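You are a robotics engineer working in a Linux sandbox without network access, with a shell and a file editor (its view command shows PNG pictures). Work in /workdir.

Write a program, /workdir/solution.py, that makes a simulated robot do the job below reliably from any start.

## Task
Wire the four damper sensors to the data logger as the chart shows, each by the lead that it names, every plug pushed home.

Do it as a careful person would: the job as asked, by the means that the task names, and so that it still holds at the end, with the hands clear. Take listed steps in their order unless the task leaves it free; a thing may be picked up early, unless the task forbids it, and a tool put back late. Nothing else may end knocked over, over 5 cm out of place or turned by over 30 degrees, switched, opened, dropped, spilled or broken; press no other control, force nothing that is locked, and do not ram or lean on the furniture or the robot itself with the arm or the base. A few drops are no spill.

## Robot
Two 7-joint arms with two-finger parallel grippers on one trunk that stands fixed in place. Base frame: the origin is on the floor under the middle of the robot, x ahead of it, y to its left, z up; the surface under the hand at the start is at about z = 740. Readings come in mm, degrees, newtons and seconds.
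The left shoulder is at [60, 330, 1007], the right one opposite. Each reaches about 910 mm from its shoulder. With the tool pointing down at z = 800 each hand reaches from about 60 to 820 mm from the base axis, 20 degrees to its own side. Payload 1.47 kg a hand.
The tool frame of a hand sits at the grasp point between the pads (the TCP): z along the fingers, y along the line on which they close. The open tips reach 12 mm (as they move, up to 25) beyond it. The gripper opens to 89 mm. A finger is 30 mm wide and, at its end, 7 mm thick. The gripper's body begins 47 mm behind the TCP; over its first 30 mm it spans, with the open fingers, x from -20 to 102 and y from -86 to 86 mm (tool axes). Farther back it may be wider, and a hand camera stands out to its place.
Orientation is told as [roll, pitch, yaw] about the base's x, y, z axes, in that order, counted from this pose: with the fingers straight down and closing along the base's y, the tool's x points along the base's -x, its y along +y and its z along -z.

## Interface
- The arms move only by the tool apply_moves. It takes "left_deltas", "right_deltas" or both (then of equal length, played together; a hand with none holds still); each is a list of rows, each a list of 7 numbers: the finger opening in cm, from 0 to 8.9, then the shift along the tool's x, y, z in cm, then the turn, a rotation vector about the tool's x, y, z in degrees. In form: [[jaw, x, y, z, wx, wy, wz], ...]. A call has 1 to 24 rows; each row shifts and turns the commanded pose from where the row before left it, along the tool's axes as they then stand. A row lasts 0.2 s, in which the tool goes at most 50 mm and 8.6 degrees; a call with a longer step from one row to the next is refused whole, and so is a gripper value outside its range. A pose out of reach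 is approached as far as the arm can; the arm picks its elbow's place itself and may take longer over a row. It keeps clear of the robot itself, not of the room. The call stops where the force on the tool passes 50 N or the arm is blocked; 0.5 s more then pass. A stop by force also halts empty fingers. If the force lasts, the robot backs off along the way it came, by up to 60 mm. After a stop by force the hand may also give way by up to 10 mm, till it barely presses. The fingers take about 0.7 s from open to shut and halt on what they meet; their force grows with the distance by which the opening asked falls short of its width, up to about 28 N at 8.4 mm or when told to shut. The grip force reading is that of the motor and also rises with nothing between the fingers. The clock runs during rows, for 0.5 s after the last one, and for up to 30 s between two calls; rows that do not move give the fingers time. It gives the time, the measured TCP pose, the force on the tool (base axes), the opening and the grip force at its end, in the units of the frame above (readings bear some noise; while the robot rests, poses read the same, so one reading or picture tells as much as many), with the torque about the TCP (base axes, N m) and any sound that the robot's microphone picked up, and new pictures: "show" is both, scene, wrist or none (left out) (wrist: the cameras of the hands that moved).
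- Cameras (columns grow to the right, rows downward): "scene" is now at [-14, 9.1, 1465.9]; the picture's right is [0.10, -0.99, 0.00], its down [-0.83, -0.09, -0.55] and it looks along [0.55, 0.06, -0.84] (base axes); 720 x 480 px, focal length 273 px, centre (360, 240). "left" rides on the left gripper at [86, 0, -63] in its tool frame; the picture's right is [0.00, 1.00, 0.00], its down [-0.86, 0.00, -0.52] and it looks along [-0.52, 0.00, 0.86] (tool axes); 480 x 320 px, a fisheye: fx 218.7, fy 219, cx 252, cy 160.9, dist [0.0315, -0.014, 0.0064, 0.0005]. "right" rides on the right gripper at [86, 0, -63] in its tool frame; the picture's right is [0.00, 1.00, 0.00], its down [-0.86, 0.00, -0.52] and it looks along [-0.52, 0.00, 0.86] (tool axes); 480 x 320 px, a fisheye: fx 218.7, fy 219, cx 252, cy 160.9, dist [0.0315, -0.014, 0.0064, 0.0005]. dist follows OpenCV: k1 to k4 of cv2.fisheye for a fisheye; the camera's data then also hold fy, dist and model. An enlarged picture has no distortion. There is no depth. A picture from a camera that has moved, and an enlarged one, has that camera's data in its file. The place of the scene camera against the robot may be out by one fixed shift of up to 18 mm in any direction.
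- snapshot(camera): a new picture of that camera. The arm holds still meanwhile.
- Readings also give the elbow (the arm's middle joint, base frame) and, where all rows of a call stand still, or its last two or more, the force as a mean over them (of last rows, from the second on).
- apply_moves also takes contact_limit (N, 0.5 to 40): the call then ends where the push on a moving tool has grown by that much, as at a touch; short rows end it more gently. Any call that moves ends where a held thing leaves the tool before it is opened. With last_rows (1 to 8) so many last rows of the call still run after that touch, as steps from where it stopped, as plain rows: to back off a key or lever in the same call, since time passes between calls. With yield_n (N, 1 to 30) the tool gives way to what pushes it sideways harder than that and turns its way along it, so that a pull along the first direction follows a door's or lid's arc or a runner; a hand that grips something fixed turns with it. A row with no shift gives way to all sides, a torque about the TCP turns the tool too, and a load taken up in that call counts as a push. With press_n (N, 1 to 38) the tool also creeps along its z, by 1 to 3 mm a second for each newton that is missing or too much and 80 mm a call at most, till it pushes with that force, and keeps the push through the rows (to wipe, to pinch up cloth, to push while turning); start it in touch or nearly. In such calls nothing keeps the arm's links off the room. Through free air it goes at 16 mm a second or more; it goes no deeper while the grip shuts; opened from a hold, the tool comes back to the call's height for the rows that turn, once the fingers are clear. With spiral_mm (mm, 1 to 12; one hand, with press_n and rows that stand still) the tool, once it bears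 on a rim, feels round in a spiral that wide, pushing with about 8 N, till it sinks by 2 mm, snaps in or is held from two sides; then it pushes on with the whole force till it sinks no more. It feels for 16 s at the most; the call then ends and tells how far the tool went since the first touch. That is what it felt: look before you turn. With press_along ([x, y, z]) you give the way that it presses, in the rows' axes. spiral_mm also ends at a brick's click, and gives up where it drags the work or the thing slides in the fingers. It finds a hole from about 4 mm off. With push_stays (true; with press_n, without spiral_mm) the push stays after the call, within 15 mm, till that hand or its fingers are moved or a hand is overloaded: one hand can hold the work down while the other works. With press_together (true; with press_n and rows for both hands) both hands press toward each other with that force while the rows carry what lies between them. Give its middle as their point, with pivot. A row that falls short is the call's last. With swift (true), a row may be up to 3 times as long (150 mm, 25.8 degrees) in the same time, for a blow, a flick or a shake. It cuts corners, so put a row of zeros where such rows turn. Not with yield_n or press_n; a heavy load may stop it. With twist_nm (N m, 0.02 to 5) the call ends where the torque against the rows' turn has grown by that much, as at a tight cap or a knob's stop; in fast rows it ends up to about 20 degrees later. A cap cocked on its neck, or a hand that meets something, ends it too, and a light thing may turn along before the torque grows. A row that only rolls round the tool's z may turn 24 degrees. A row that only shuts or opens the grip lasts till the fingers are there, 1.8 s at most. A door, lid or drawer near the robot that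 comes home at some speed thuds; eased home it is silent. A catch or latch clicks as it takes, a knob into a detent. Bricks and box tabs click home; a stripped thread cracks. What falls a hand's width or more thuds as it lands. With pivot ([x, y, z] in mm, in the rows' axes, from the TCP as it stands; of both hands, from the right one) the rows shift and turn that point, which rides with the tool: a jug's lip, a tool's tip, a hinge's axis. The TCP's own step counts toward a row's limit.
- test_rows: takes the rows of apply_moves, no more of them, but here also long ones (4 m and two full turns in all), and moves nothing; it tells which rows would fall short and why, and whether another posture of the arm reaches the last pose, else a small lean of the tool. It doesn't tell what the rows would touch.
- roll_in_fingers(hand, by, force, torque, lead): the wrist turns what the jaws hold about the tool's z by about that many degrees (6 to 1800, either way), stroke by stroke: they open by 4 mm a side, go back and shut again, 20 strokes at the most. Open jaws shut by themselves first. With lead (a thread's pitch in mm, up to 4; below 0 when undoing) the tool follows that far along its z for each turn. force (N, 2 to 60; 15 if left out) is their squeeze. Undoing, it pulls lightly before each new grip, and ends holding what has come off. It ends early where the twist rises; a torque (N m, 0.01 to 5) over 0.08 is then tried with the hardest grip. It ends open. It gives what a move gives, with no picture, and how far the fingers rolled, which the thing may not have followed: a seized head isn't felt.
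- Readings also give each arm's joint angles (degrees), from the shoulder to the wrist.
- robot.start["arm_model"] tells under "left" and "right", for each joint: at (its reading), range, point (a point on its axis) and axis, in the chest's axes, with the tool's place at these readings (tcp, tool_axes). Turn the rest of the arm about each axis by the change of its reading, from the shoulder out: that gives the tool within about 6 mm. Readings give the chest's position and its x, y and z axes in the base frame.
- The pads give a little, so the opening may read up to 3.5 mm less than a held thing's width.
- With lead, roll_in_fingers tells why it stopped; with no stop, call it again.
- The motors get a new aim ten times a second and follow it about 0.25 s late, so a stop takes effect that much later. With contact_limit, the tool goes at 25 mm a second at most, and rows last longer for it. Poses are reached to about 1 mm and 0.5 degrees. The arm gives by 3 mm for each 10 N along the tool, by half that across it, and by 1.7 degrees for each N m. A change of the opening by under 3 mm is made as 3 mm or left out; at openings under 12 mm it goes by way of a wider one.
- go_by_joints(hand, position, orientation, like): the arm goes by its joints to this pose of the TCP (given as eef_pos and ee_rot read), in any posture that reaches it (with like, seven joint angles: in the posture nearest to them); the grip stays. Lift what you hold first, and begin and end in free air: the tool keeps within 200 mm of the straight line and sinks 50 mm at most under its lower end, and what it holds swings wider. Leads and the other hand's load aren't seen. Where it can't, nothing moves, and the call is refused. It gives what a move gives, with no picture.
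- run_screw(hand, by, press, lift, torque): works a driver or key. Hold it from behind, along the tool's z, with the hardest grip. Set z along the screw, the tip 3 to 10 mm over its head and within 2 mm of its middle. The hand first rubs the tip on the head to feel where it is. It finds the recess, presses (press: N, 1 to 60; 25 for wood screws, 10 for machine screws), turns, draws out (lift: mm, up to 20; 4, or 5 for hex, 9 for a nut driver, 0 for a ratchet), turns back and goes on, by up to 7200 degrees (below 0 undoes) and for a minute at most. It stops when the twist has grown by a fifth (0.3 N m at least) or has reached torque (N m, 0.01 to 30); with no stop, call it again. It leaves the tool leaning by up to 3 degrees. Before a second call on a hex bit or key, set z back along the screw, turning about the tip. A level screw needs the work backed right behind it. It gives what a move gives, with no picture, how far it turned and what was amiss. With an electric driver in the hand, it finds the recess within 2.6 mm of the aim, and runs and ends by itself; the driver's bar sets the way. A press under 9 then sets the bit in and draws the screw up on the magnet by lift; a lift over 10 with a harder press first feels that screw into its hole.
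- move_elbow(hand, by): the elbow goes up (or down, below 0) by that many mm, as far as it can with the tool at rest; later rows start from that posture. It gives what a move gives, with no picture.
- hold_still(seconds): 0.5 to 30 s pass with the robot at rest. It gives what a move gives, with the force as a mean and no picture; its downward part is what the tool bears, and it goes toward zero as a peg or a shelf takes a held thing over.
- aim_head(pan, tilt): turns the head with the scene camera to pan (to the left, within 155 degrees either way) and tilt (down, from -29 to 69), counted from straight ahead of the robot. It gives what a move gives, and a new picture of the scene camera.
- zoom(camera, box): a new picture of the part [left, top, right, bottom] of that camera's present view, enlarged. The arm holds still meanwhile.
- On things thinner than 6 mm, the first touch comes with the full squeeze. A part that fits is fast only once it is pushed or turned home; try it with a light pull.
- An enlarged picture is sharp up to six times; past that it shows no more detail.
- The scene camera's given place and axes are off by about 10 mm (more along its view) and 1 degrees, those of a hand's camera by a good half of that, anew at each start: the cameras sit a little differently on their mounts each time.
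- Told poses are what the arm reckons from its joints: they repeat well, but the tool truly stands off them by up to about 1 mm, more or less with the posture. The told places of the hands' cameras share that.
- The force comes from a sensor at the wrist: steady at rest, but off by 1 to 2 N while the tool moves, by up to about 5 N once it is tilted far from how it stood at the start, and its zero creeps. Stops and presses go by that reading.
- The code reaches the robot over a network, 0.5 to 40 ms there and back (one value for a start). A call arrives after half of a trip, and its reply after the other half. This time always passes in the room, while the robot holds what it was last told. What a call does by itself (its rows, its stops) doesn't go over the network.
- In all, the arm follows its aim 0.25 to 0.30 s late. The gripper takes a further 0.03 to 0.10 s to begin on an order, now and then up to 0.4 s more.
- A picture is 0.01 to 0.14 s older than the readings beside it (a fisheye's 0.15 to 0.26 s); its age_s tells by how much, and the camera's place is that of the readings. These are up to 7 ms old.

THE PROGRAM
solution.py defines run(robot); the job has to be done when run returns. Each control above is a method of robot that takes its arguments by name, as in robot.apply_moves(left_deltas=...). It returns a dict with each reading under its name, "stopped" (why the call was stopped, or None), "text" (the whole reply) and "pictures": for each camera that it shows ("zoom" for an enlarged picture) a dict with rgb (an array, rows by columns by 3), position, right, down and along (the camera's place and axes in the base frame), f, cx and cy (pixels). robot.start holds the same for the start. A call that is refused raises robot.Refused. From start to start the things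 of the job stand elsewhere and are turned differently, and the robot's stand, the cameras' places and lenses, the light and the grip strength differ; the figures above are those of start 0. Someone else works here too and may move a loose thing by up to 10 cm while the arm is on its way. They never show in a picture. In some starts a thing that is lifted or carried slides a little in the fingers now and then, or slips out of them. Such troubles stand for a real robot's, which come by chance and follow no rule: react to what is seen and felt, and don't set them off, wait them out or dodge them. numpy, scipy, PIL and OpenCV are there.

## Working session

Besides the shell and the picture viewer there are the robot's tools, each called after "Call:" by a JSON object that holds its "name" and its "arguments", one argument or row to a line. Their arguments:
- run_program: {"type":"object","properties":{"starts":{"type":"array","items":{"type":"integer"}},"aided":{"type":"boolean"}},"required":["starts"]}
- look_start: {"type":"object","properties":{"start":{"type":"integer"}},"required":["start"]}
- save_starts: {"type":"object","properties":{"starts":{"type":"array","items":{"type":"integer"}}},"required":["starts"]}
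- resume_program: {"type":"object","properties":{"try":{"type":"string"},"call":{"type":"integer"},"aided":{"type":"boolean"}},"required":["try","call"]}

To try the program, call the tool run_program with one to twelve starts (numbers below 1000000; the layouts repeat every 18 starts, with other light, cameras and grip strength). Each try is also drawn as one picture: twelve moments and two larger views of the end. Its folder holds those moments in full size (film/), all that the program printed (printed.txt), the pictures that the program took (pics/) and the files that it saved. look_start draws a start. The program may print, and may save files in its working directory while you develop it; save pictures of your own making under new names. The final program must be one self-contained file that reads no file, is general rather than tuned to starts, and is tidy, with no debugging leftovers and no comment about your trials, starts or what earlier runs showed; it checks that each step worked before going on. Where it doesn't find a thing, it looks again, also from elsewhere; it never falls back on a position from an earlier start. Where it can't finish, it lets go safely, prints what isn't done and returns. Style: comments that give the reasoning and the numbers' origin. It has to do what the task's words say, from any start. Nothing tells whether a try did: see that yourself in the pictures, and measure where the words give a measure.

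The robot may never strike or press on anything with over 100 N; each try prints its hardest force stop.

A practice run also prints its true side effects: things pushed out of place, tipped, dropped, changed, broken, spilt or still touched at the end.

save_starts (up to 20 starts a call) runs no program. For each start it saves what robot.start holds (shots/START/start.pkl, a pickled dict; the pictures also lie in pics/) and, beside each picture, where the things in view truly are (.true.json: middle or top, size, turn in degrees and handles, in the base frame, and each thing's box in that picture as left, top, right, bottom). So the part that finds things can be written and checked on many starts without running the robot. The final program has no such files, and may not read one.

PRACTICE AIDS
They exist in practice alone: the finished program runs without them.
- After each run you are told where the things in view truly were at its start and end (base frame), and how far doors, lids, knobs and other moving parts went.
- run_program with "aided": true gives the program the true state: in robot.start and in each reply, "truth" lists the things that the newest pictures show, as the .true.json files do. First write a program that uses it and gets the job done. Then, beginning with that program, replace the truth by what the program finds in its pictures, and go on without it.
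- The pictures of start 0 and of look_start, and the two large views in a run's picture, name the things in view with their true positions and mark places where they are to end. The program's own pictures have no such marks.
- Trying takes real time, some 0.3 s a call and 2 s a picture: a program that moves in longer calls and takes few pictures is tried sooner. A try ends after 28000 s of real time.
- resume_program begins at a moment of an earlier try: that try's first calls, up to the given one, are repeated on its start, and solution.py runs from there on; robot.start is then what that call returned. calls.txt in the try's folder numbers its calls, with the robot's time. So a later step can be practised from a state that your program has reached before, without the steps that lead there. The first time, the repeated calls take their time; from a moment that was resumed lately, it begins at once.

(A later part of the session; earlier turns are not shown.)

View /workdir/v/a.png

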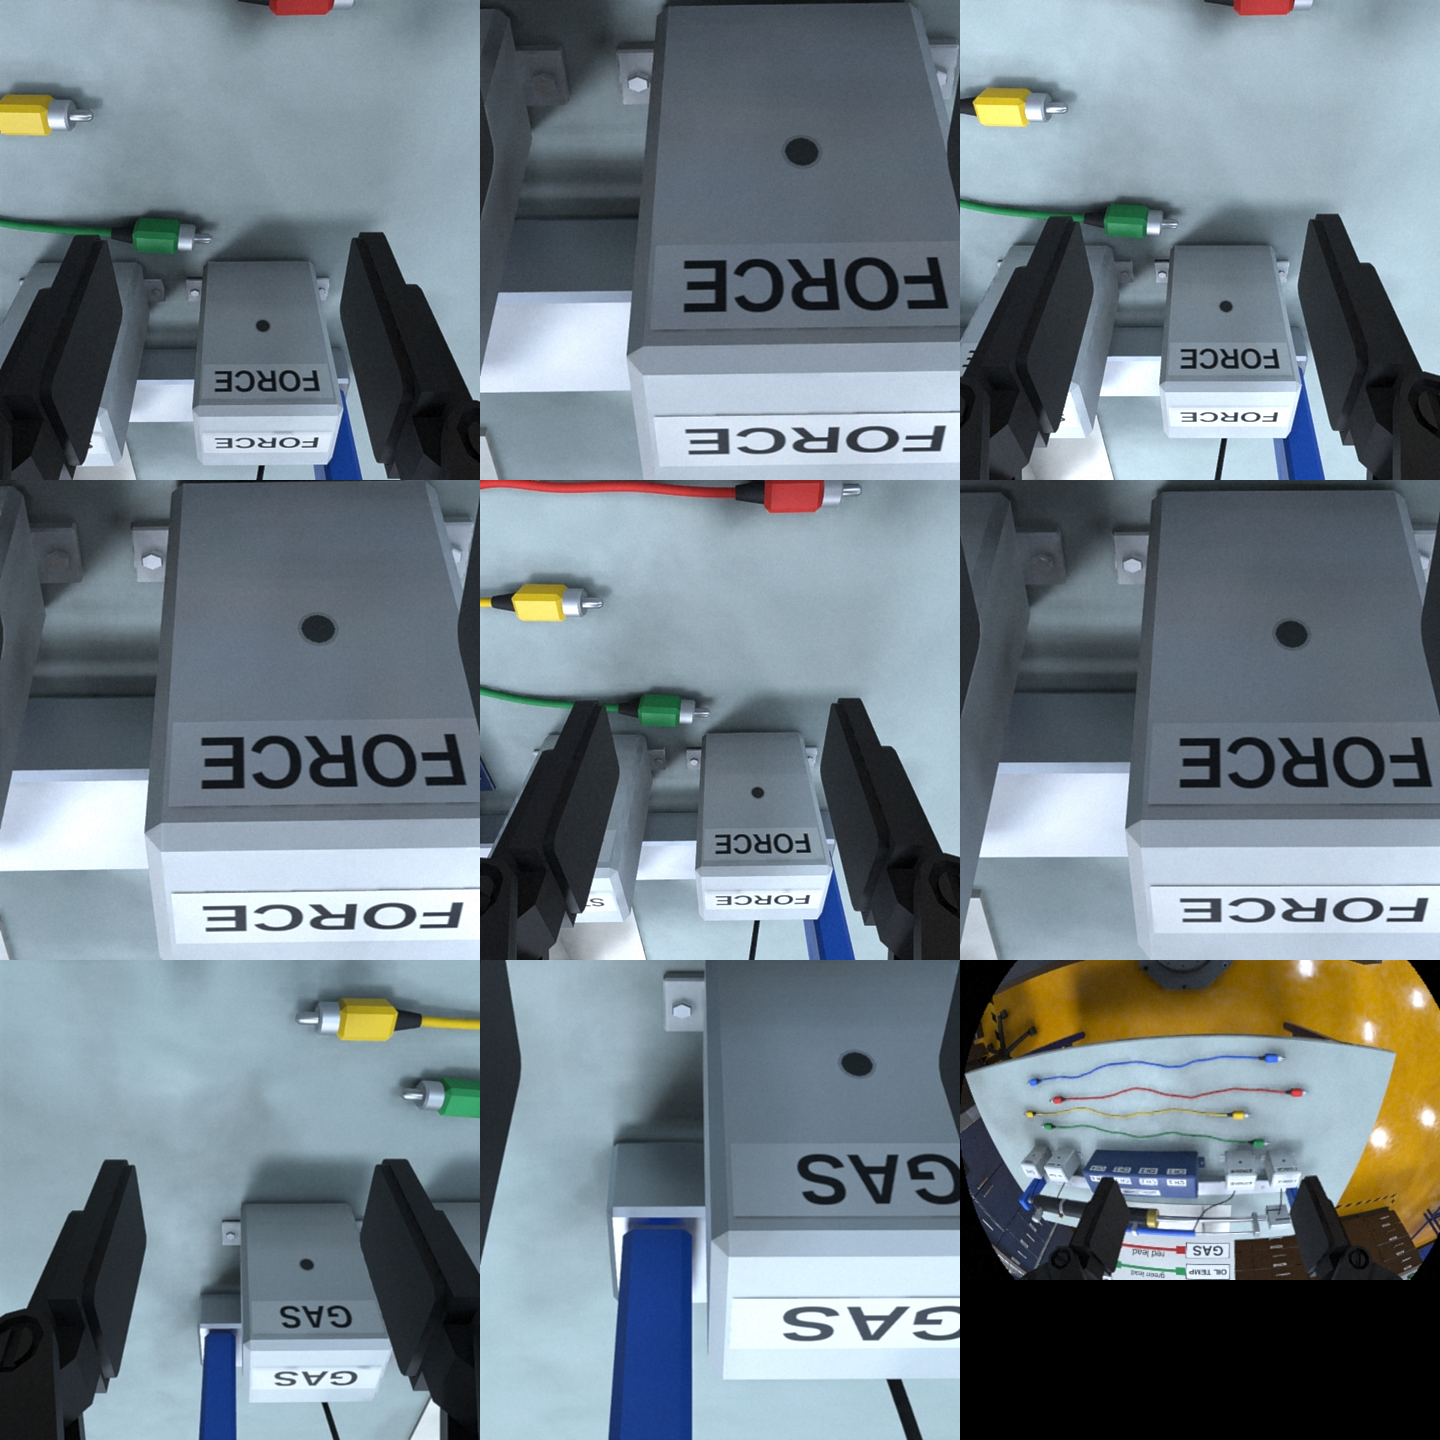

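```bash
cd /workdir && grep -v -e '^      seen' -e '^      in ' -e '^      loose' -e 'miss ' -e 'socket score' -e '^      push' runs/012_start7/printed.txt | cut -c1-150 | sed -n '150,260p'
```

```text
      held 0.74 [-1.1  0.3 21.6] blue [486.3 232.2 775.7] d 23 yaw -1 pitch -2.2 err [ 3.3  0.2 -3.3]
    touched True [-1.2  0.1 -0.4] tip [ 3.5 -0.8 -8.3] found [ 3.5 -1.6 -3.9]
      held 0.77 [-1.3  0.4 22.1] blue [495.1 231.2 781.2] d 15 yaw -1 pitch -2.8 err [ 4.1  0.2 -3.8]
    pushed 8.8 snap True vs [-1.2  0.2  0.2] [-2.7 -2.3  0.7]
  t 623.6 entered {1, 4, 5, 6} home {5, 6}
      sticking 1.02 blue [492.9 231.3 784.2] d 17 yaw -1 pitch -2.5 err [ 1.9  0.3 -0.8]
      held 0.60 [-10.8   0.7  20.7] blue [494.2 231.2 782.5] d 16 yaw -1 pitch -1.8 err [ 3.2  0.2 -2.5]
    pushed 10.2 snap False vs [ 1.3 -0.1 -1.7] [-0.4 -0.6 -0.1]
  t 642.1 entered {1, 4, 5, 6} home {5, 6}
      sticking 1.02 blue [492.7 230.9 784.8] d 17 yaw -1 pitch -2.0 err [ 1.7  0.9 -0.2]
      held 0.63 [-11.3   0.   20.5] blue [494.3 230.9 782.6] d 15 yaw -1 pitch -1.9 err [ 3.3 -0.1 -2.4]
    pushed 10.2 snap False vs [ 1.6  0.1 -2.3] [-2.4 -2.1  0.8]
  t 661.2 entered {1, 4, 5, 6} home {5, 6}
      sticking 1.02 blue [492.1 230.6 785.2] d 18 yaw -1 pitch -1.2 err [ 1.1 -0.4  0.2]
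      held 0.60 [-12.6   0.1  21.7] blue [494.7 230.7 782.2] d 15 yaw -1 pitch -2.1 err [ 3.7  0.7 -2.8]
    pushed 9.6 snap False vs [ 2.6  0.1 -3. ] [-2.6 -0.2  1.5]
  t 679.8 entered {1, 4, 5, 6} home {5, 6}
      sticking 1.01 blue [492.6 231.  785. ] d 17 yaw -0 pitch -1.5 err [1.6 1.  0. ]
      held 0.61 [-13.6   0.2  22.9] blue [496.2 231.1 781.2] d 14 yaw -1 pitch -3.3 err [ 5.2  1.1 -3.8]
    pushed 10.1 snap False vs [ 3.5  0.  -3.8] [-2.9  0.1  1.2]
  t 698.1 entered {1, 4, 5, 6} home {5, 6}
      sticking 1.03 blue [492.3 231.1 785. ] d 17 yaw -1 pitch -0.9 err [1.3 1.1 0. ]
      held 0.64 [-14.5   0.6  23.2] blue [496.8 231.4 780.7] d 13 yaw -1 pitch -3.5 err [ 5.8  1.4 -4.3]
    pushed 9.8 snap False vs [ 4.5  0.2 -4.3] [-2.1 -2.3  0.6]
  t 716.6 entered {1, 4, 5, 6} home {5, 6}
  taking yellow 3
      first yellow [ 430.2 -135.7  746.1] d 77 yaw -38 pitch 4.3 err [ 1.2  0.3 -1.9]
      stereo 0.91 yellow [ 431.3 -136.6  745.5] d 76 yaw -39 pitch 1.1 err [ 2.3 -0.6 -2.5]
    grasp s -3.0 jaw 26.0 gap 1.4 in way 0 lack -20 [  0.   0. -39.]
    gripped 15.1 short -0.1 28.2
    carried [-0.2 -0.2  0.6] 15.1
      held 1.05 [-3.9  0.7 24. ] yellow [487.2  32.6 773.9] d 21 yaw 1 pitch -11.1 err [ 4.2  0.6 -3.1]
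    touched True [-0.6  0.2  0.4] tip [ 5.3  1.  -5.9] found [ 5.3 -0.4 -3.8]
      held 1.07 [-3.7  0.5 23.6] yellow [493.7  32.1 781.2] d 15 yaw 0 pitch -4.9 err [ 3.7  0.1 -3.8]
    pushed 7.2 snap False vs [-3.   0.3  0. ] [-2.9  0.3  1.5]
  t 758.8 entered {1, 3, 4, 5, 6} home {5, 6}
      sticking 1.09 yellow [490.6  32.2 784.6] d 18 yaw -1 pitch -2.4 err [ 0.6  1.2 -0.4]
      held 0.95 [-9.8  0.7 19.9] yellow [490.6  32.4 784.2] d 18 yaw -0 pitch -1.6 err [ 0.6  0.4 -0.8]
    pushed 9.3 snap False vs [ 0.1  0.2 -0.4] [-1.4 -2.5  0.7]
  t 779.3 entered {1, 3, 4, 5, 6} home {5, 6}
      sticking 1.08 yellow [490.7  32.6 785.3] d 18 yaw -1 pitch -1.0 err [0.7 0.6 0.3]
      held 0.92 [-9.5  0.6 18.3] yellow [489.9  32.4 785.1] d 19 yaw -0 pitch -1.2 err [-0.1  0.4  0.1]
    pushed 9.4 snap False vs [-0.8 -0.2 -0.3] [-1.  -3.   0.8]
  t 798.5 entered {1, 3, 4, 5, 6} home {5, 6}
      sticking 1.10 yellow [490.7  31.9 785.3] d 18 yaw -1 pitch -1.6 err [ 0.7 -0.1  0.3]
      held 0.92 [-10.    0.7  18.7] yellow [490.5  32.4 784.6] d 18 yaw -0 pitch -1.2 err [ 0.5  0.4 -0.4]
    pushed 9.3 snap False vs [-0.2  0.6 -0.8] [-3.1 -0.2  1.2]
  t 817.7 entered {1, 3, 4, 5, 6} home {5, 6}
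      sticking 1.07 yellow [490.9  32.  785.3] d 18 yaw -1 pitch -1.7 err [0.9 0.  0.3]
      held 0.94 [-10.1   0.5  19.4] yellow [490.5  32.1 784.8] d 18 yaw -0 pitch -0.7 err [ 0.5  0.1 -0.2]
    pushed 9.7 snap False vs [-0.4  0.1 -0.5] [-3.1 -0.2  1.5]
  t 837.0 entered {1, 3, 4, 5, 6} home {5, 6}
  taking yellow 0
      first yellow [392.3 352.1 748.4] d 118 yaw 73 pitch -0.8 err [0.3 3.1 1.4]
      stereo 1.06 yellow [393.2 352.9 746.5] d 117 yaw 73 pitch -1.9 err [ 1.2  3.9 -0.5]
    grasp s -3.0 jaw 26.0 gap 1.4 in way 0 lack -48 [ 0.  0. 73.]
    gripped 15.1 short 0.6 28.4
    carried [-0.6 -0.2  0.4] 15.1
      held 0.82 [-1.1  0.5 22.8] yellow [485.8 333.6 774.5] d 25 yaw 0 pitch -5.3 err [ 2.8  0.6 -2.5]
    touched True [-0.8 -0.2  1. ] tip [ 2.3  0.8 -8. ] found [ 2.3 -2.1 -3. ]
      held 1.05 [-2.9  0.8 23.9] yellow [493.5 331.4 781.7] d 17 yaw 1 pitch -3.1 err [ 4.5  1.4 -4.3]
    pushed 6.3 snap False vs [-2.2  0.3 -0.4] [-3.1 -0.3  2.2]
  t 876.5 entered {0, 1, 3, 4, 5, 6} home {5, 6}
      sticking 1.09 yellow [491.  331.1 785.2] d 19 yaw 1 pitch -0.6 err [ 2.   1.1 -0.8]
      held 0.78 [-10.5   0.9  20.3] yellow [494.6 331.4 784. ] d 16 yaw 2 pitch -0.8 err [ 2.6  1.4 -2. ]
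    pushed 11.2 snap True vs [ 3.6  0.3 -1.2] [-3.3  0.1  1. ]
  t 897.1 entered {0, 1, 3, 4, 5, 6} home {0, 5, 6}
  taking red 7
      first red [ 369.1 -186.4  747.2] d 138 yaw -77 pitch -0.3 err [-0.9 -0.4  0.2]
trying again: the red plug is no longer where it was
  t 908.8 entered {0, 1, 3, 4, 5, 6} home {0, 5, 6}
  taking green 2
      first green [380.8 201.5 748.2] d 129 yaw 57 pitch -1.4 err [1.8 2.5 1.2]
      stereo 1.07 green [381.5 201.8 747. ] d 128 yaw 58 pitch -1.8 err [ 2.5  2.8 -0. ]
    grasp s -3.0 jaw 21.0 gap 5.2 in way 73.0 lack -64 [ 0.  0. 58.]
trying again: something lies in the way of the green plug
  t 925.7 entered {0, 1, 3, 4, 5, 6} home {0, 5, 6}
  taking red 7
      first red [ 369.6 -187.2  747.2] d 137 yaw -77 pitch -1.3 err [-0.4 -1.2  0.2]
trying again: the red plug is no longer where it was
  t 937.7 entered {0, 1, 3, 4, 5, 6} home {0, 5, 6}
  taking green 2
      first green [381.5 199.8 749.3] d 128 yaw 55 pitch 0.4 err [0.5 1.8 2.3]
      stereo 1.06 green [383.1 200.6 746.9] d 126 yaw 56 pitch -2.0 err [ 2.1  2.6 -0.1]
    grasp s -3.0 jaw 21.0 gap 5.2 in way 22.75 lack -63 [ 0.  0. 56.]
trying again: something lies in the way of the green plug
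  t 954.6 entered {0, 1, 3, 4, 5, 6} home {0, 5, 6}
  taking red 7
      first red [ 369.3 -186.6  747.6] d 138 yaw -76 pitch -0.7 err [-0.7 -0.6  0.6]
trying again: the red plug is no longer where it was
  t 966.2 entered {0, 1, 3, 4, 5, 6} home {0, 5, 6}
  taking green 2
      first green [383.2 199.7 748.5] d 126 yaw 55 pitch -0.8 err [1.2 2.7 1.5]
      stereo 1.07 green [384.2 200.2 746.8] d 125 yaw 55 pitch -1.7 err [ 2.2  3.2 -0.2]
    grasp s -3.0 jaw 21.0 gap 1.4 in way 0 lack -62 [ 0.  0. 55.]
    gripped 15.1 short 4.6 28.5
    carried [-0.7 -0.1  0.4] 15.1
      held 0.88 [-3.5  0.7 26.1] green [486.4  95.8 775.4] d 22 yaw 2 pitch -3.6 err [ 3.4  0.8 -2.6]
    touched True [-1.2 -0.1 -0.1] tip [ 4.5  2.7 -7.9] found [ 4.5 -0.4 -3.4]
      held 0.90 [-4.1  1.  26.5] green [486.9  93.9 777.1] d 22 yaw 2 pitch 0.3 err [ 3.9  0.9 -2.9]
    touched True [-1.3  0.   1. ] tip [ 5.   0.8 -8.1] found [ 5.  -0.1 -4.1]
      held 0.95 [-5.   1.2 27.5] green [496.3  94.6 781.9] d 13 yaw 2 pitch -1.0 err [ 4.3  1.6 -4.1]
    pushed 8.9 snap True vs [-0.5  0.5  1. ] [-3.4  0.1 -1. ]
  t 1015.6 entered {0, 1, 2, 3, 4, 5, 6} home {0, 5, 6}
      sticking 1.05 green [494.   93.9 785.1] d 15 yaw 1 pitch 1.2 err [ 2.   0.9 -0.9]
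      held 0.74 [-8.7  1.4 19.1] green [492.5  94.6 785.2] d 16 yaw 3 pitch 1.8 err [ 0.5  1.6 -0.8]
    pushed 12.4 snap False vs [-1.5  0.7  0.1] [-3.1  0.1  1.9]
  t 1034.5 entered {0, 1, 2, 3, 4, 5, 6} home {0, 5, 6}
      sticking 1.06 green [493.5  94.1 785.3] d 15 yaw 0 pitch 1.4 err [ 1.5  1.1 -0.7]
      held 0.78 [-10.    0.9  20.2] green [493.   94.8 784.7] d 16 yaw 2 pitch 1.5 err [ 1.   0.8 -1.3]
    pushed 11.9 snap False vs [-0.5  0.7 -0.6] [-2.7  0.2  1.1]
```

```bash
cd /workdir && grep -v -e '^      seen' -e '^      in ' -e '^      loose' -e 'miss ' -e 'socket score' -e '^      push' -e first -e sticking -e carried runs/012_start1/printed.txt | cut -c1-130 | head -190; ls -l --time-style=full-iso runs/012_start1/pics | awk '{print $7,$9}' | sed -n '2p;100p;200p;300p;$p'; head -c 1500 runs/012_start1/calls.txt; wc -l runs/012_start*/calls.txt; ls runs/012_start1/pics/*.png | wc -l
```

```text
yellow lead: sensor 1 from the left to CH 2
blue lead: sensor 2 from the left to CH 4
green lead: sensor 3 from the left to CH 1
red lead: sensor 4 from the left to CH 3
    left fix [-5.73  2.58  2.64  0.42 -0.05 -0.6 ] 60.0
    right fix [-10.24  -2.83  10.43   0.27  -0.02  -0.21] 60.0
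    rig [555.7 -49.3 785. ] 0.17 660.6 scene fix [-11.3 -31.8   9.9  -0.    0.3   1. ]
  t 26.5 entered set() home set()
  sliding out green
      stereo 1.06 green [527.3 150.2 743.4] d 28 yaw 98 pitch -0.4 err [ 0.3  1.2 -3.6]
    slide 67.16778213760607 lead -4.4 touch 3.3
  t 48.9 entered set() home set()
  sliding out blue
      stereo 1.00 blue [ 538.5 -190.4  744.4] d 18 yaw -88 pitch -0.5 err [ 1.5  0.6 -2.6]
    slide 58.37747427652309 lead 5.3 touch 3.0
trying again: the blue plug is no longer where it was
  t 71.3 entered set() home set()
  sliding out blue
trying again: the blue plug is no longer where it was
  t 80.8 entered set() home set()
  sliding out blue
trying again: the blue plug is no longer where it was
  t 90.8 entered set() home set()
  sliding out blue
trying again: the blue plug is no longer where it was
  t 100.4 entered set() home set()
  sliding out blue
trying again: the blue plug is no longer where it was
  t 109.6 entered set() home set()
  sliding out blue
trying again: the blue plug is no longer where it was
  t 119.2 entered set() home set()
  sliding out blue
trying again: the blue plug is no longer where it was
  t 128.6 entered set() home set()
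  sliding out blue
trying again: the blue plug is no longer where it was
  t 138.1 entered set() home set()
  sliding out blue
trying again: the blue plug is no longer where it was
  t 148.0 entered set() home set()
  sliding out blue
trying again: the blue plug is no longer where it was
  t 157.7 entered set() home set()
  sliding out blue
trying again: the blue plug is no longer where it was
  t 167.5 entered set() home set()
  taking green 6
      stereo 1.11 green [ 483.8 -386.4  745. ] d 73 yaw -88 pitch -1.5 err [ 0.8 -1.4 -2. ]
    grasp s -3.0 jaw 26.0 gap 1.4 in way 0 lack -5 [  0.   0. -88.]
    gripped 15.2 short -0.5 27.6
      held 0.73 [-4.4  0.4 22. ] green [ 536.7 -280.2  775.9] d 20 yaw -1 pitch -0.9 err [ 3.7  0.8 -3.1]
    touched True [0.1 0.3 0.2] tip [ 7.4  0.3 -8.7] found [ 7.4  1.5 -4.2]
      held 0.72 [-4.7  0.3 22.4] green [ 537.  -280.1  776.2] d 19 yaw -1 pitch -1.6 err [ 4.   0.9 -3.8]
    touched True [-0.2  0.3  0. ] tip [ 7.7  0.3 -8.1] found [ 7.7  1.5 -4.6]
      held 0.73 [-5.3  0.3 22.6] green [ 537.6 -280.2  775.9] d 19 yaw -1 pitch -2.4 err [ 4.6  0.8 -4.1]
    touched True [ 0.1  0.3 -0.1] tip [ 8.2  0.2 -7.9] found [ 8.2  1.5 -4.6]
      held 0.71 [-5.4  0.3 22.9] green [ 537.7 -280.9  775.6] d 19 yaw -1 pitch -2.5 err [ 4.7  1.1 -4.4]
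    touched False [-2.4  0.4  0.4] tip [ 8.3 -0.4 -8.2] found None
trying again: the green plug does not find its socket
  t 223.7 entered set() home set()
  taking yellow 3
      stereo 1.13 yellow [ 446.5 -352.4  743. ] d 110 yaw -93 pitch -1.9 err [ 0.5 -2.4 -4. ]
    grasp s -3.0 jaw 26.0 gap 1.4 in way 0 lack -42 [  0.   0. -93.]
    gripped 15.2 short 0.4 27.7
      held 1.03 [-2.5  0.8 22.8] yellow [536.2 -17.1 777.3] d 19 yaw 0 pitch -2.6 err [ 3.2  0.9 -3.7]
    touched False [-2.4  0.   0.1] tip [ 7.6  1.3 -6.4] found None
      held 1.03 [-2.1  0.6 22.5] yellow [535.8 -17.8 776.8] d 20 yaw 0 pitch 0.3 err [ 2.8  1.2 -3.2]
    touched True [-0.1  0.2 -0.1] tip [ 7.3  0.6 -8.3] found [ 7.3  0.3 -4.6]
      held 1.04 [-2.2  0.6 22.3] yellow [535.8 -18.2 776.9] d 20 yaw 1 pitch 0.5 err [ 2.8  1.8 -3.1]
    touched True [0.1 0.6 0. ] tip [ 7.2  0.5 -8.4] found [ 7.2  0.4 -4.3]
      held 1.04 [-1.7  0.7 22.5] yellow [535.4 -18.6 776.8] d 20 yaw 1 pitch 0.7 err [ 2.4  1.4 -3.2]
    touched True [-0.2  0.2  0. ] tip [ 6.8  0.  -8.6] found [ 6.8  0.3 -4.2]
      held 1.04 [-3.1  0.5 23. ] yellow [545.1 -17.6 782.2] d 10 yaw 0 pitch -0.7 err [ 3.1  1.4 -3.8]
    pushed 8.4 snap True vs [-0.3  0.4  1.4] [-0.2  0.4  0.2]
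  t 282.3 entered {3} home set()
      held 0.98 [-9.3  0.3 19.3] yellow [541.2 -18.1 785.7] d 14 yaw -0 pitch 2.4 err [-0.8  0.9 -0.3]
    pushed 13.8 snap False vs [-0.8  1.2  0.3] [-2.6  0.1  0.6]
  t 301.9 entered {3} home set()
      held 0.99 [-10.4   0.1  19.4] yellow [541.9 -17.9 785.3] d 14 yaw -0 pitch 2.6 err [-0.1  1.1 -0.7]
    pushed 13.4 snap False vs [0.2 0.6 0.5] [-2.3 -0.1  1. ]
  t 321.6 entered {3} home set()
      held 0.96 [-10.2   0.6  20.2] yellow [542.  -17.4 784.7] d 14 yaw -0 pitch 2.4 err [-0.   1.6 -1.3]
    pushed 13.6 snap False vs [ 0.1  0.6 -0.5] [-2.6 -0.7  0.8]
  t 341.2 entered {3} home set()
      held 0.97 [-9.8  0.2 19.2] yellow [541.4 -17.5 785.1] d 14 yaw -1 pitch 2.9 err [-0.6  1.5 -0.9]
    pushed 13.6 snap False vs [-0.6  0.4 -0. ] [-2.5 -1.2  0.9]
  t 361.6 entered {3} home set()
      held 0.98 [-10.7   0.2  19.6] yellow [541.9 -18.  784.8] d 14 yaw -0 pitch 2.9 err [-0.1  1.  -1.2]
    pushed 13.4 snap False vs [ 0.2  0.2 -0.2] [-2.5  0.1  0.9]
  t 381.5 entered {3} home set()
  taking blue 1
      stereo 1.02 blue [414.3 331.8 745.3] d 140 yaw 100 pitch 0.1 err [ 0.3  0.8 -1.7]
    grasp s -3.0 jaw 26.0 gap 1.4 in way 0 lack -70 [  0.   0. 100.]
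    gripped 14.8 short 0.2 28.1
      held 0.47 [-4.8  0.3 22.9] blue [535.4 182.4 776.1] d 20 yaw 1 pitch -1.2 err [ 2.4  0.4 -3.9]
trying again: the blue plug has slipped
  t 416.3 entered {3} home set()
  taking blue 5
      stereo 1.07 blue [ 502.  -169.1  743.6] d 54 yaw -71 pitch -2.3 err [ 1.  -2.1 -3.4]
    grasp s -3.0 jaw 26.0 gap 1.4 in way 0 lack 15 [  0.   0. -71.]
    slide 37.55870278479481 lead -6.0 touch 3.8
      stereo 1.05 blue [ 476.9 -172.   745.8] d 79 yaw -81 pitch -0.2 err [-0.1 -1.  -1.2]
    grasp s -3.0 jaw 26.0 gap 1.4 in way 0 lack -10 [  0.   0. -81.]
    gripped 15.2 short 0.0 27.7
      held 0.84 [-4.1  0.3 21.3] blue [ 535.8 -142.3  776.2] d 20 yaw 1 pitch -0.8 err [ 2.8  0.7 -2.8]
    touched True [-0.3  0.7  0. ] tip [ 6.8  0.3 -8.5] found [ 6.8  0.1 -3.8]
      held 0.90 [-4.9  0.2 21.9] blue [ 546.2 -141.9  781.6] d 10 yaw -0 pitch -2.0 err [ 3.2  1.1 -3.4]
    pushed 10.0 snap True vs [0.4 0.4 0.4] [-2.4  0.8 -1.6]
  t 471.2 entered {3, 5} home {5}
  taking green 2
      stereo 0.96 green [474.5  53.8 744.3] d 81 yaw 44 pitch -0.1 err [ 0.5  0.8 -2.7]
    grasp s -3.0 jaw 26.0 gap 1.4 in way 0 lack -21 [ 0.  0. 44.]
    gripped 15.2 short -0.4 28.0
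      held 0.87 [-3.3  0.2 21.8] green [534.8  43.5 776.5] d 21 yaw 1 pitch -0.5 err [ 1.8  0.5 -3.5]
    touched True [-0.5  0.3 -0.1] tip [ 6.4  0.3 -8.3] found [ 6.4 -0.8 -4.5]
      held 0.97 [-4.   0.2 22.3] green [545.   42.8 781. ] d 10 yaw 1 pitch -2.2 err [ 2.  -0.2 -4. ]
    pushed 10.0 snap True vs [ 0.2 -0.1  0.5] [-2.8  0.1 -2.1]
  t 510.1 entered {2, 3, 5} home {2, 5}
  taking yellow 0
      stereo 1.10 yellow [467.4 193.1 744.1] d 88 yaw 51 pitch 0.6 err [ 0.4  1.1 -3.9]
    grasp s -3.0 jaw 26.0 gap 1.4 in way 0 lack -24 [ 0.  0. 51.]
    gripped 14.8 short 0.7 27.9
      held 0.89 [-2.7 -0.1 23. ] yellow [535.4 283.3 776.6] d 19 yaw 0 pitch 1.6 err [ 2.4 -0.7 -3.4]
    touched True [-0.8  0.2 -0.2] tip [ 7.8  0.7 -9.2] found [ 7.8 -3.1 -4.6]
      held 0.84 [-2.9 -0.  23. ] yellow [535.5 282.7 778.5] d 19 yaw 1 pitch 1.1 err [ 2.5 -0.3 -3.5]
    touched True [-0.3 -0.1 -0.2] tip [ 7.9  0.2 -7.1] found [ 7.9 -2.8 -4.6]
      held 0.82 [-3.1  0.3 23.7] yellow [536.1 282.9 777.2] d 19 yaw 1 pitch 0.9 err [ 3.1 -0.1 -4.8]
    touched True [-0.7  0.1 -0.1] tip [ 8.4  0.8 -8.2] found [ 8.4 -2.6 -5.3]
      held 0.89 [-3.3  0.4 23.4] yellow [536.3 282.5 777.3] d 18 yaw 1 pitch -0.0 err [ 3.3  0.5 -3.7]
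    touched False [-2.8  0.7 -0.7] tip [ 8.6  0.5 -7.7] found None
trying again: the yellow plug does not find its socket
  t 566.0 entered {2, 3, 5} home {2, 5}
  taking red 4
      stereo 1.10 red [414.9 186.8 745.3] d 140 yaw 83 pitch -1.4 err [-0.1  0.8 -1.7]
    grasp s -8 jaw 21.0 gap 5.2 in way 137.0 lack -75 [ 0.  0. 83.]
trying again: something lies in the way of the red plug
  t 583.3 entered {2, 3, 5} home {2, 5}
  taking yellow 0
      stereo 1.07 yellow [477.9 356.6 744.1] d 77 yaw 43 pitch -0.2 err [ 0.9  1.6 -3.9]
    grasp s -3.0 jaw 26.0 gap 1.4 in way 0 lack -18 [ 0.  0. 43.]
    gripped 15.2 short -0.6 27.5
      held 1.02 [-3.5 -0.1 21.9] yellow [535.4 282.5 776.4] d 19 yaw 1 pitch 0.5 err [ 2.4 -0.5 -3.6]
    touched False [-2.7 -0.5  0. ] tip [ 7.7  0.1 -8.8] found None
      held 1.00 [-3.6  0.2 21.9] yellow [535.7 282.7 777.3] d 19 yaw 1 pitch -0.2 err [ 2.7 -0.3 -3.7]
    touched False [-2.9  0.8 -0.2] tip [ 8.1  0.4 -7.6] found None
      held 1.01 [-3.5  0.4 21.7] yellow [535.5 282.1 776.5] d 19 yaw 1 pitch 0.3 err [ 2.5  0.1 -3.5]
    touched False [-2.8  0.6  0.4] tip [ 7.9 -0.1 -8.7] found None
      held 1.00 [-3.4  0.2 21.6] yellow [535.6 282.7 777.3] d 19 yaw 1 pitch 0.3 err [ 2.6 -0.3 -3.7]
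    touched True [-0.7  0.2 -0.2] tip [ 7.9  0.7 -7.9] found [ 7.9 -3.  -4.6]
trying again: the yellow plug does not find its socket
  t 635.8 entered {2, 3, 5} home {2, 5}
  taking blue 1
      stereo 1.06 blue [460.4 306.6 744.1] d 94 yaw 49 pitch -0.9 err [ 0.4  0.6 -2.9]
    grasp s -3.0 jaw 26.0 gap 1.4 in way 0 lack -32 [ 0.  0. 49.]
    gripped 15.2 short 0.2 27.7
      held 0.68 [-4.5  0.  22.8] blue [535.9 181.4 777.1] d 19 yaw -0 pitch -1.6 err [ 2.9 -0.6 -3.9]
    touched True [-0.4  0.4 -0.2] tip [ 7.9 -0.9 -7.1] found [ 7.9 -2.6 -4.8]
      held 0.67 [-4.8  0.3 23. ] blue [536.2 182.4 776.1] d 19 yaw -0 pitch -2.5 err [ 3.2  0.4 -3.9]
    touched False [-2.9  0.4 -0.4] tip [ 8.2  0.1 -7.7] found None
      held 0.69 [-5.3  0.3 23.3] blue [536.7 182.2 775. ] d 18 yaw 0 pitch -2.6 err [ 3.7  0.2 -4. ]
    touched False [-2.   0.7 -0.5] tip [ 8.7  0.  -8.8] found None
      held 0.80 [-5.3  0.2 23.5] blue [536.5 182.1 776.5] d 18 yaw 0 pitch -0.0 err [ 3.5  0.1 -4.5]
    touched False [-0.5  0.6 -0.2] tip [ 8.5  0.  -8.5] found None
trying again: the blue plug does not find its socket
  t 688.8 entered {2, 3, 5} home {2, 5}
  taking red 7
      stereo 1.10 red [ 400.3 -350.4  744.6] d 156 yaw -86 pitch -2.7 err [ 0.3 -2.4 -2.4]
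    grasp s -13 jaw 21.0 gap 5.2 in way 11.75 lack -91 [  0.   0. -86.]
trying again: something lies in the way of the red plug
  t 706.0 entered {2, 3, 5} home {2, 5}
  taking red 4
      stereo 0.86 red [431.1 187.  746.5] d 124 yaw 75 pitch 0.9 err [ 0.1 -0.  -0.5]
    grasp s -13 jaw 21.0 gap 5.2 in way 1063.0 lack -60 [ 0.  0. 75.]
    slide 31.25 lead -6.0 touch 0.2
      stereo 0.87 red [413.6 193.4 743.9] d 141 yaw 78 pitch -0.5 err [ 0.6  1.4 -3.1]
    grasp s -13 jaw 21.0 gap 5.2 in way 1099.0 lack -77 [ 0.  0. 78.]
    slide 31.25 lead -6.0 touch 2.8
      stereo 0.91 red [397.3 196.9 745.1] d 158 yaw 82 pitch -0.2 err [ 0.3  1.9 -1.9]
    grasp s -13 jaw 21.0 gap 5.2 in way 1077.5 lack -93 [ 0.  0. 82.]
    slide 31.25 lead -6.0 touch 1.5
trying again: the red plug does not come free
  t 761.5 entered {2, 3, 5} home {2, 5}
  taking green 6
      stereo 1.12 green [ 389.  -386.4  743.4] d 168 yaw -74 pitch -2.8 err [ 1.  -2.4 -4.6]
    grasp s -3.0 jaw 26.0 gap 1.4 in way 1000 lack -98 [  0.   0. -74.]
    slide 31.25 lead -6.0 touch 3.9
      stereo 1.10 green [ 367.4 -390.4  743.7] d 189 yaw -84 pitch -2.9 err [ 0.4 -2.4 -4.3]
    grasp s -3.0 jaw 26.0 gap 1.4 in way 0 lack -121 [  0.   0. -84.]
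    gripped 14.8 short 0.4 28.6
00:00:00.000000000 000_left.json
00:00:00.000000000 107_zoom.json
00:00:00.000000000 303_zoom.json
00:00:00.000000000 522_zoom.json
00:00:00.000000000 800_zoom.png
1 0.0 s snapshot
2 0.0 s snapshot
3 2.6 s apply_moves
4 4.9 s apply_moves
5 6.0 s aim_head
6 6.0 s zoom
7 6.0 s zoom
8 6.0 s zoom
9 6.1 s zoom
10 7.1 s zoom
11 12.7 s apply_moves
12 13.4 s apply_moves
13 14.2 s apply_moves
14 14.2 s zoom
15 15.9 s apply_moves
16 16.0 s zoom
17 18.9 s apply_moves
18 21.2 s apply_moves
19 21.9 s apply_moves
20 22.6 s apply_moves
21 22.7 s zoom
22 23.8 s apply_moves
23 23.8 s zoom
24 26.5 s apply_moves
25 26.5 s zoom
26 26.5 s zoom
27 34.0 s apply_moves
28 34.0 s zoom
29 36.2 s apply_moves
30 36.2 s zoom
31 39.0 s apply_moves
32 41.5 s apply_moves
33 44.8 s apply_moves
34 45.8 s apply_moves
35 48.9 s apply_moves
36 48.9 s zoom
37 48.9 s zoom
38 56.4 s apply_moves
39 56.4 s zoom
40 58.3 s apply_moves
41 58.3 s zoom
42 60.9 s apply_moves
43 63.4 s apply_moves
44 66.3 s apply_moves
45 67.2 s apply_moves
46 68.7 s apply_moves
47 68.8 s zoom
48 71.3 s apply_moves
49 71.3 s zoom
50 71.3 s zoom
51 78.3 s apply_moves
52 78.3 s zoom
53 80.8 s apply_moves
54 80.8 s zoom
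55 80.9 s zoom
56 88.2 s apply_moves
57 88.2 s zoom
58 90.8 s apply_moves
59 90.8 s zoom
60 90.8 s zoom
61 97.8 s apply_moves
62 97.8 s zoom
63 100.4 s apply_moves
64 100.4 s zoom
65 100.4 s zoom
66 107.1 s apply_moves
67 107.1 s zoom
68 109.6 s apply_moves
69 109.7 s zoom
70 109.7 s zoom
71 116.6 s apply_moves
72 116.6 s zoom
73 119.2 s apply_moves
74 119.2 s zoom
75 119.2 s zoom
76 126.0 s apply_moves
77 126.0 s zoom
78 128.6 s apply_moves
79 128.6 s zoom
80 128.6 s zoom
81 135.5 s apply  746 runs/012_start1/calls.txt
   67 runs/012_start17/calls.txt
  748 runs/012_start7/calls.txt
  566 runs/012_start8/calls.txt
 2127 total
218
```

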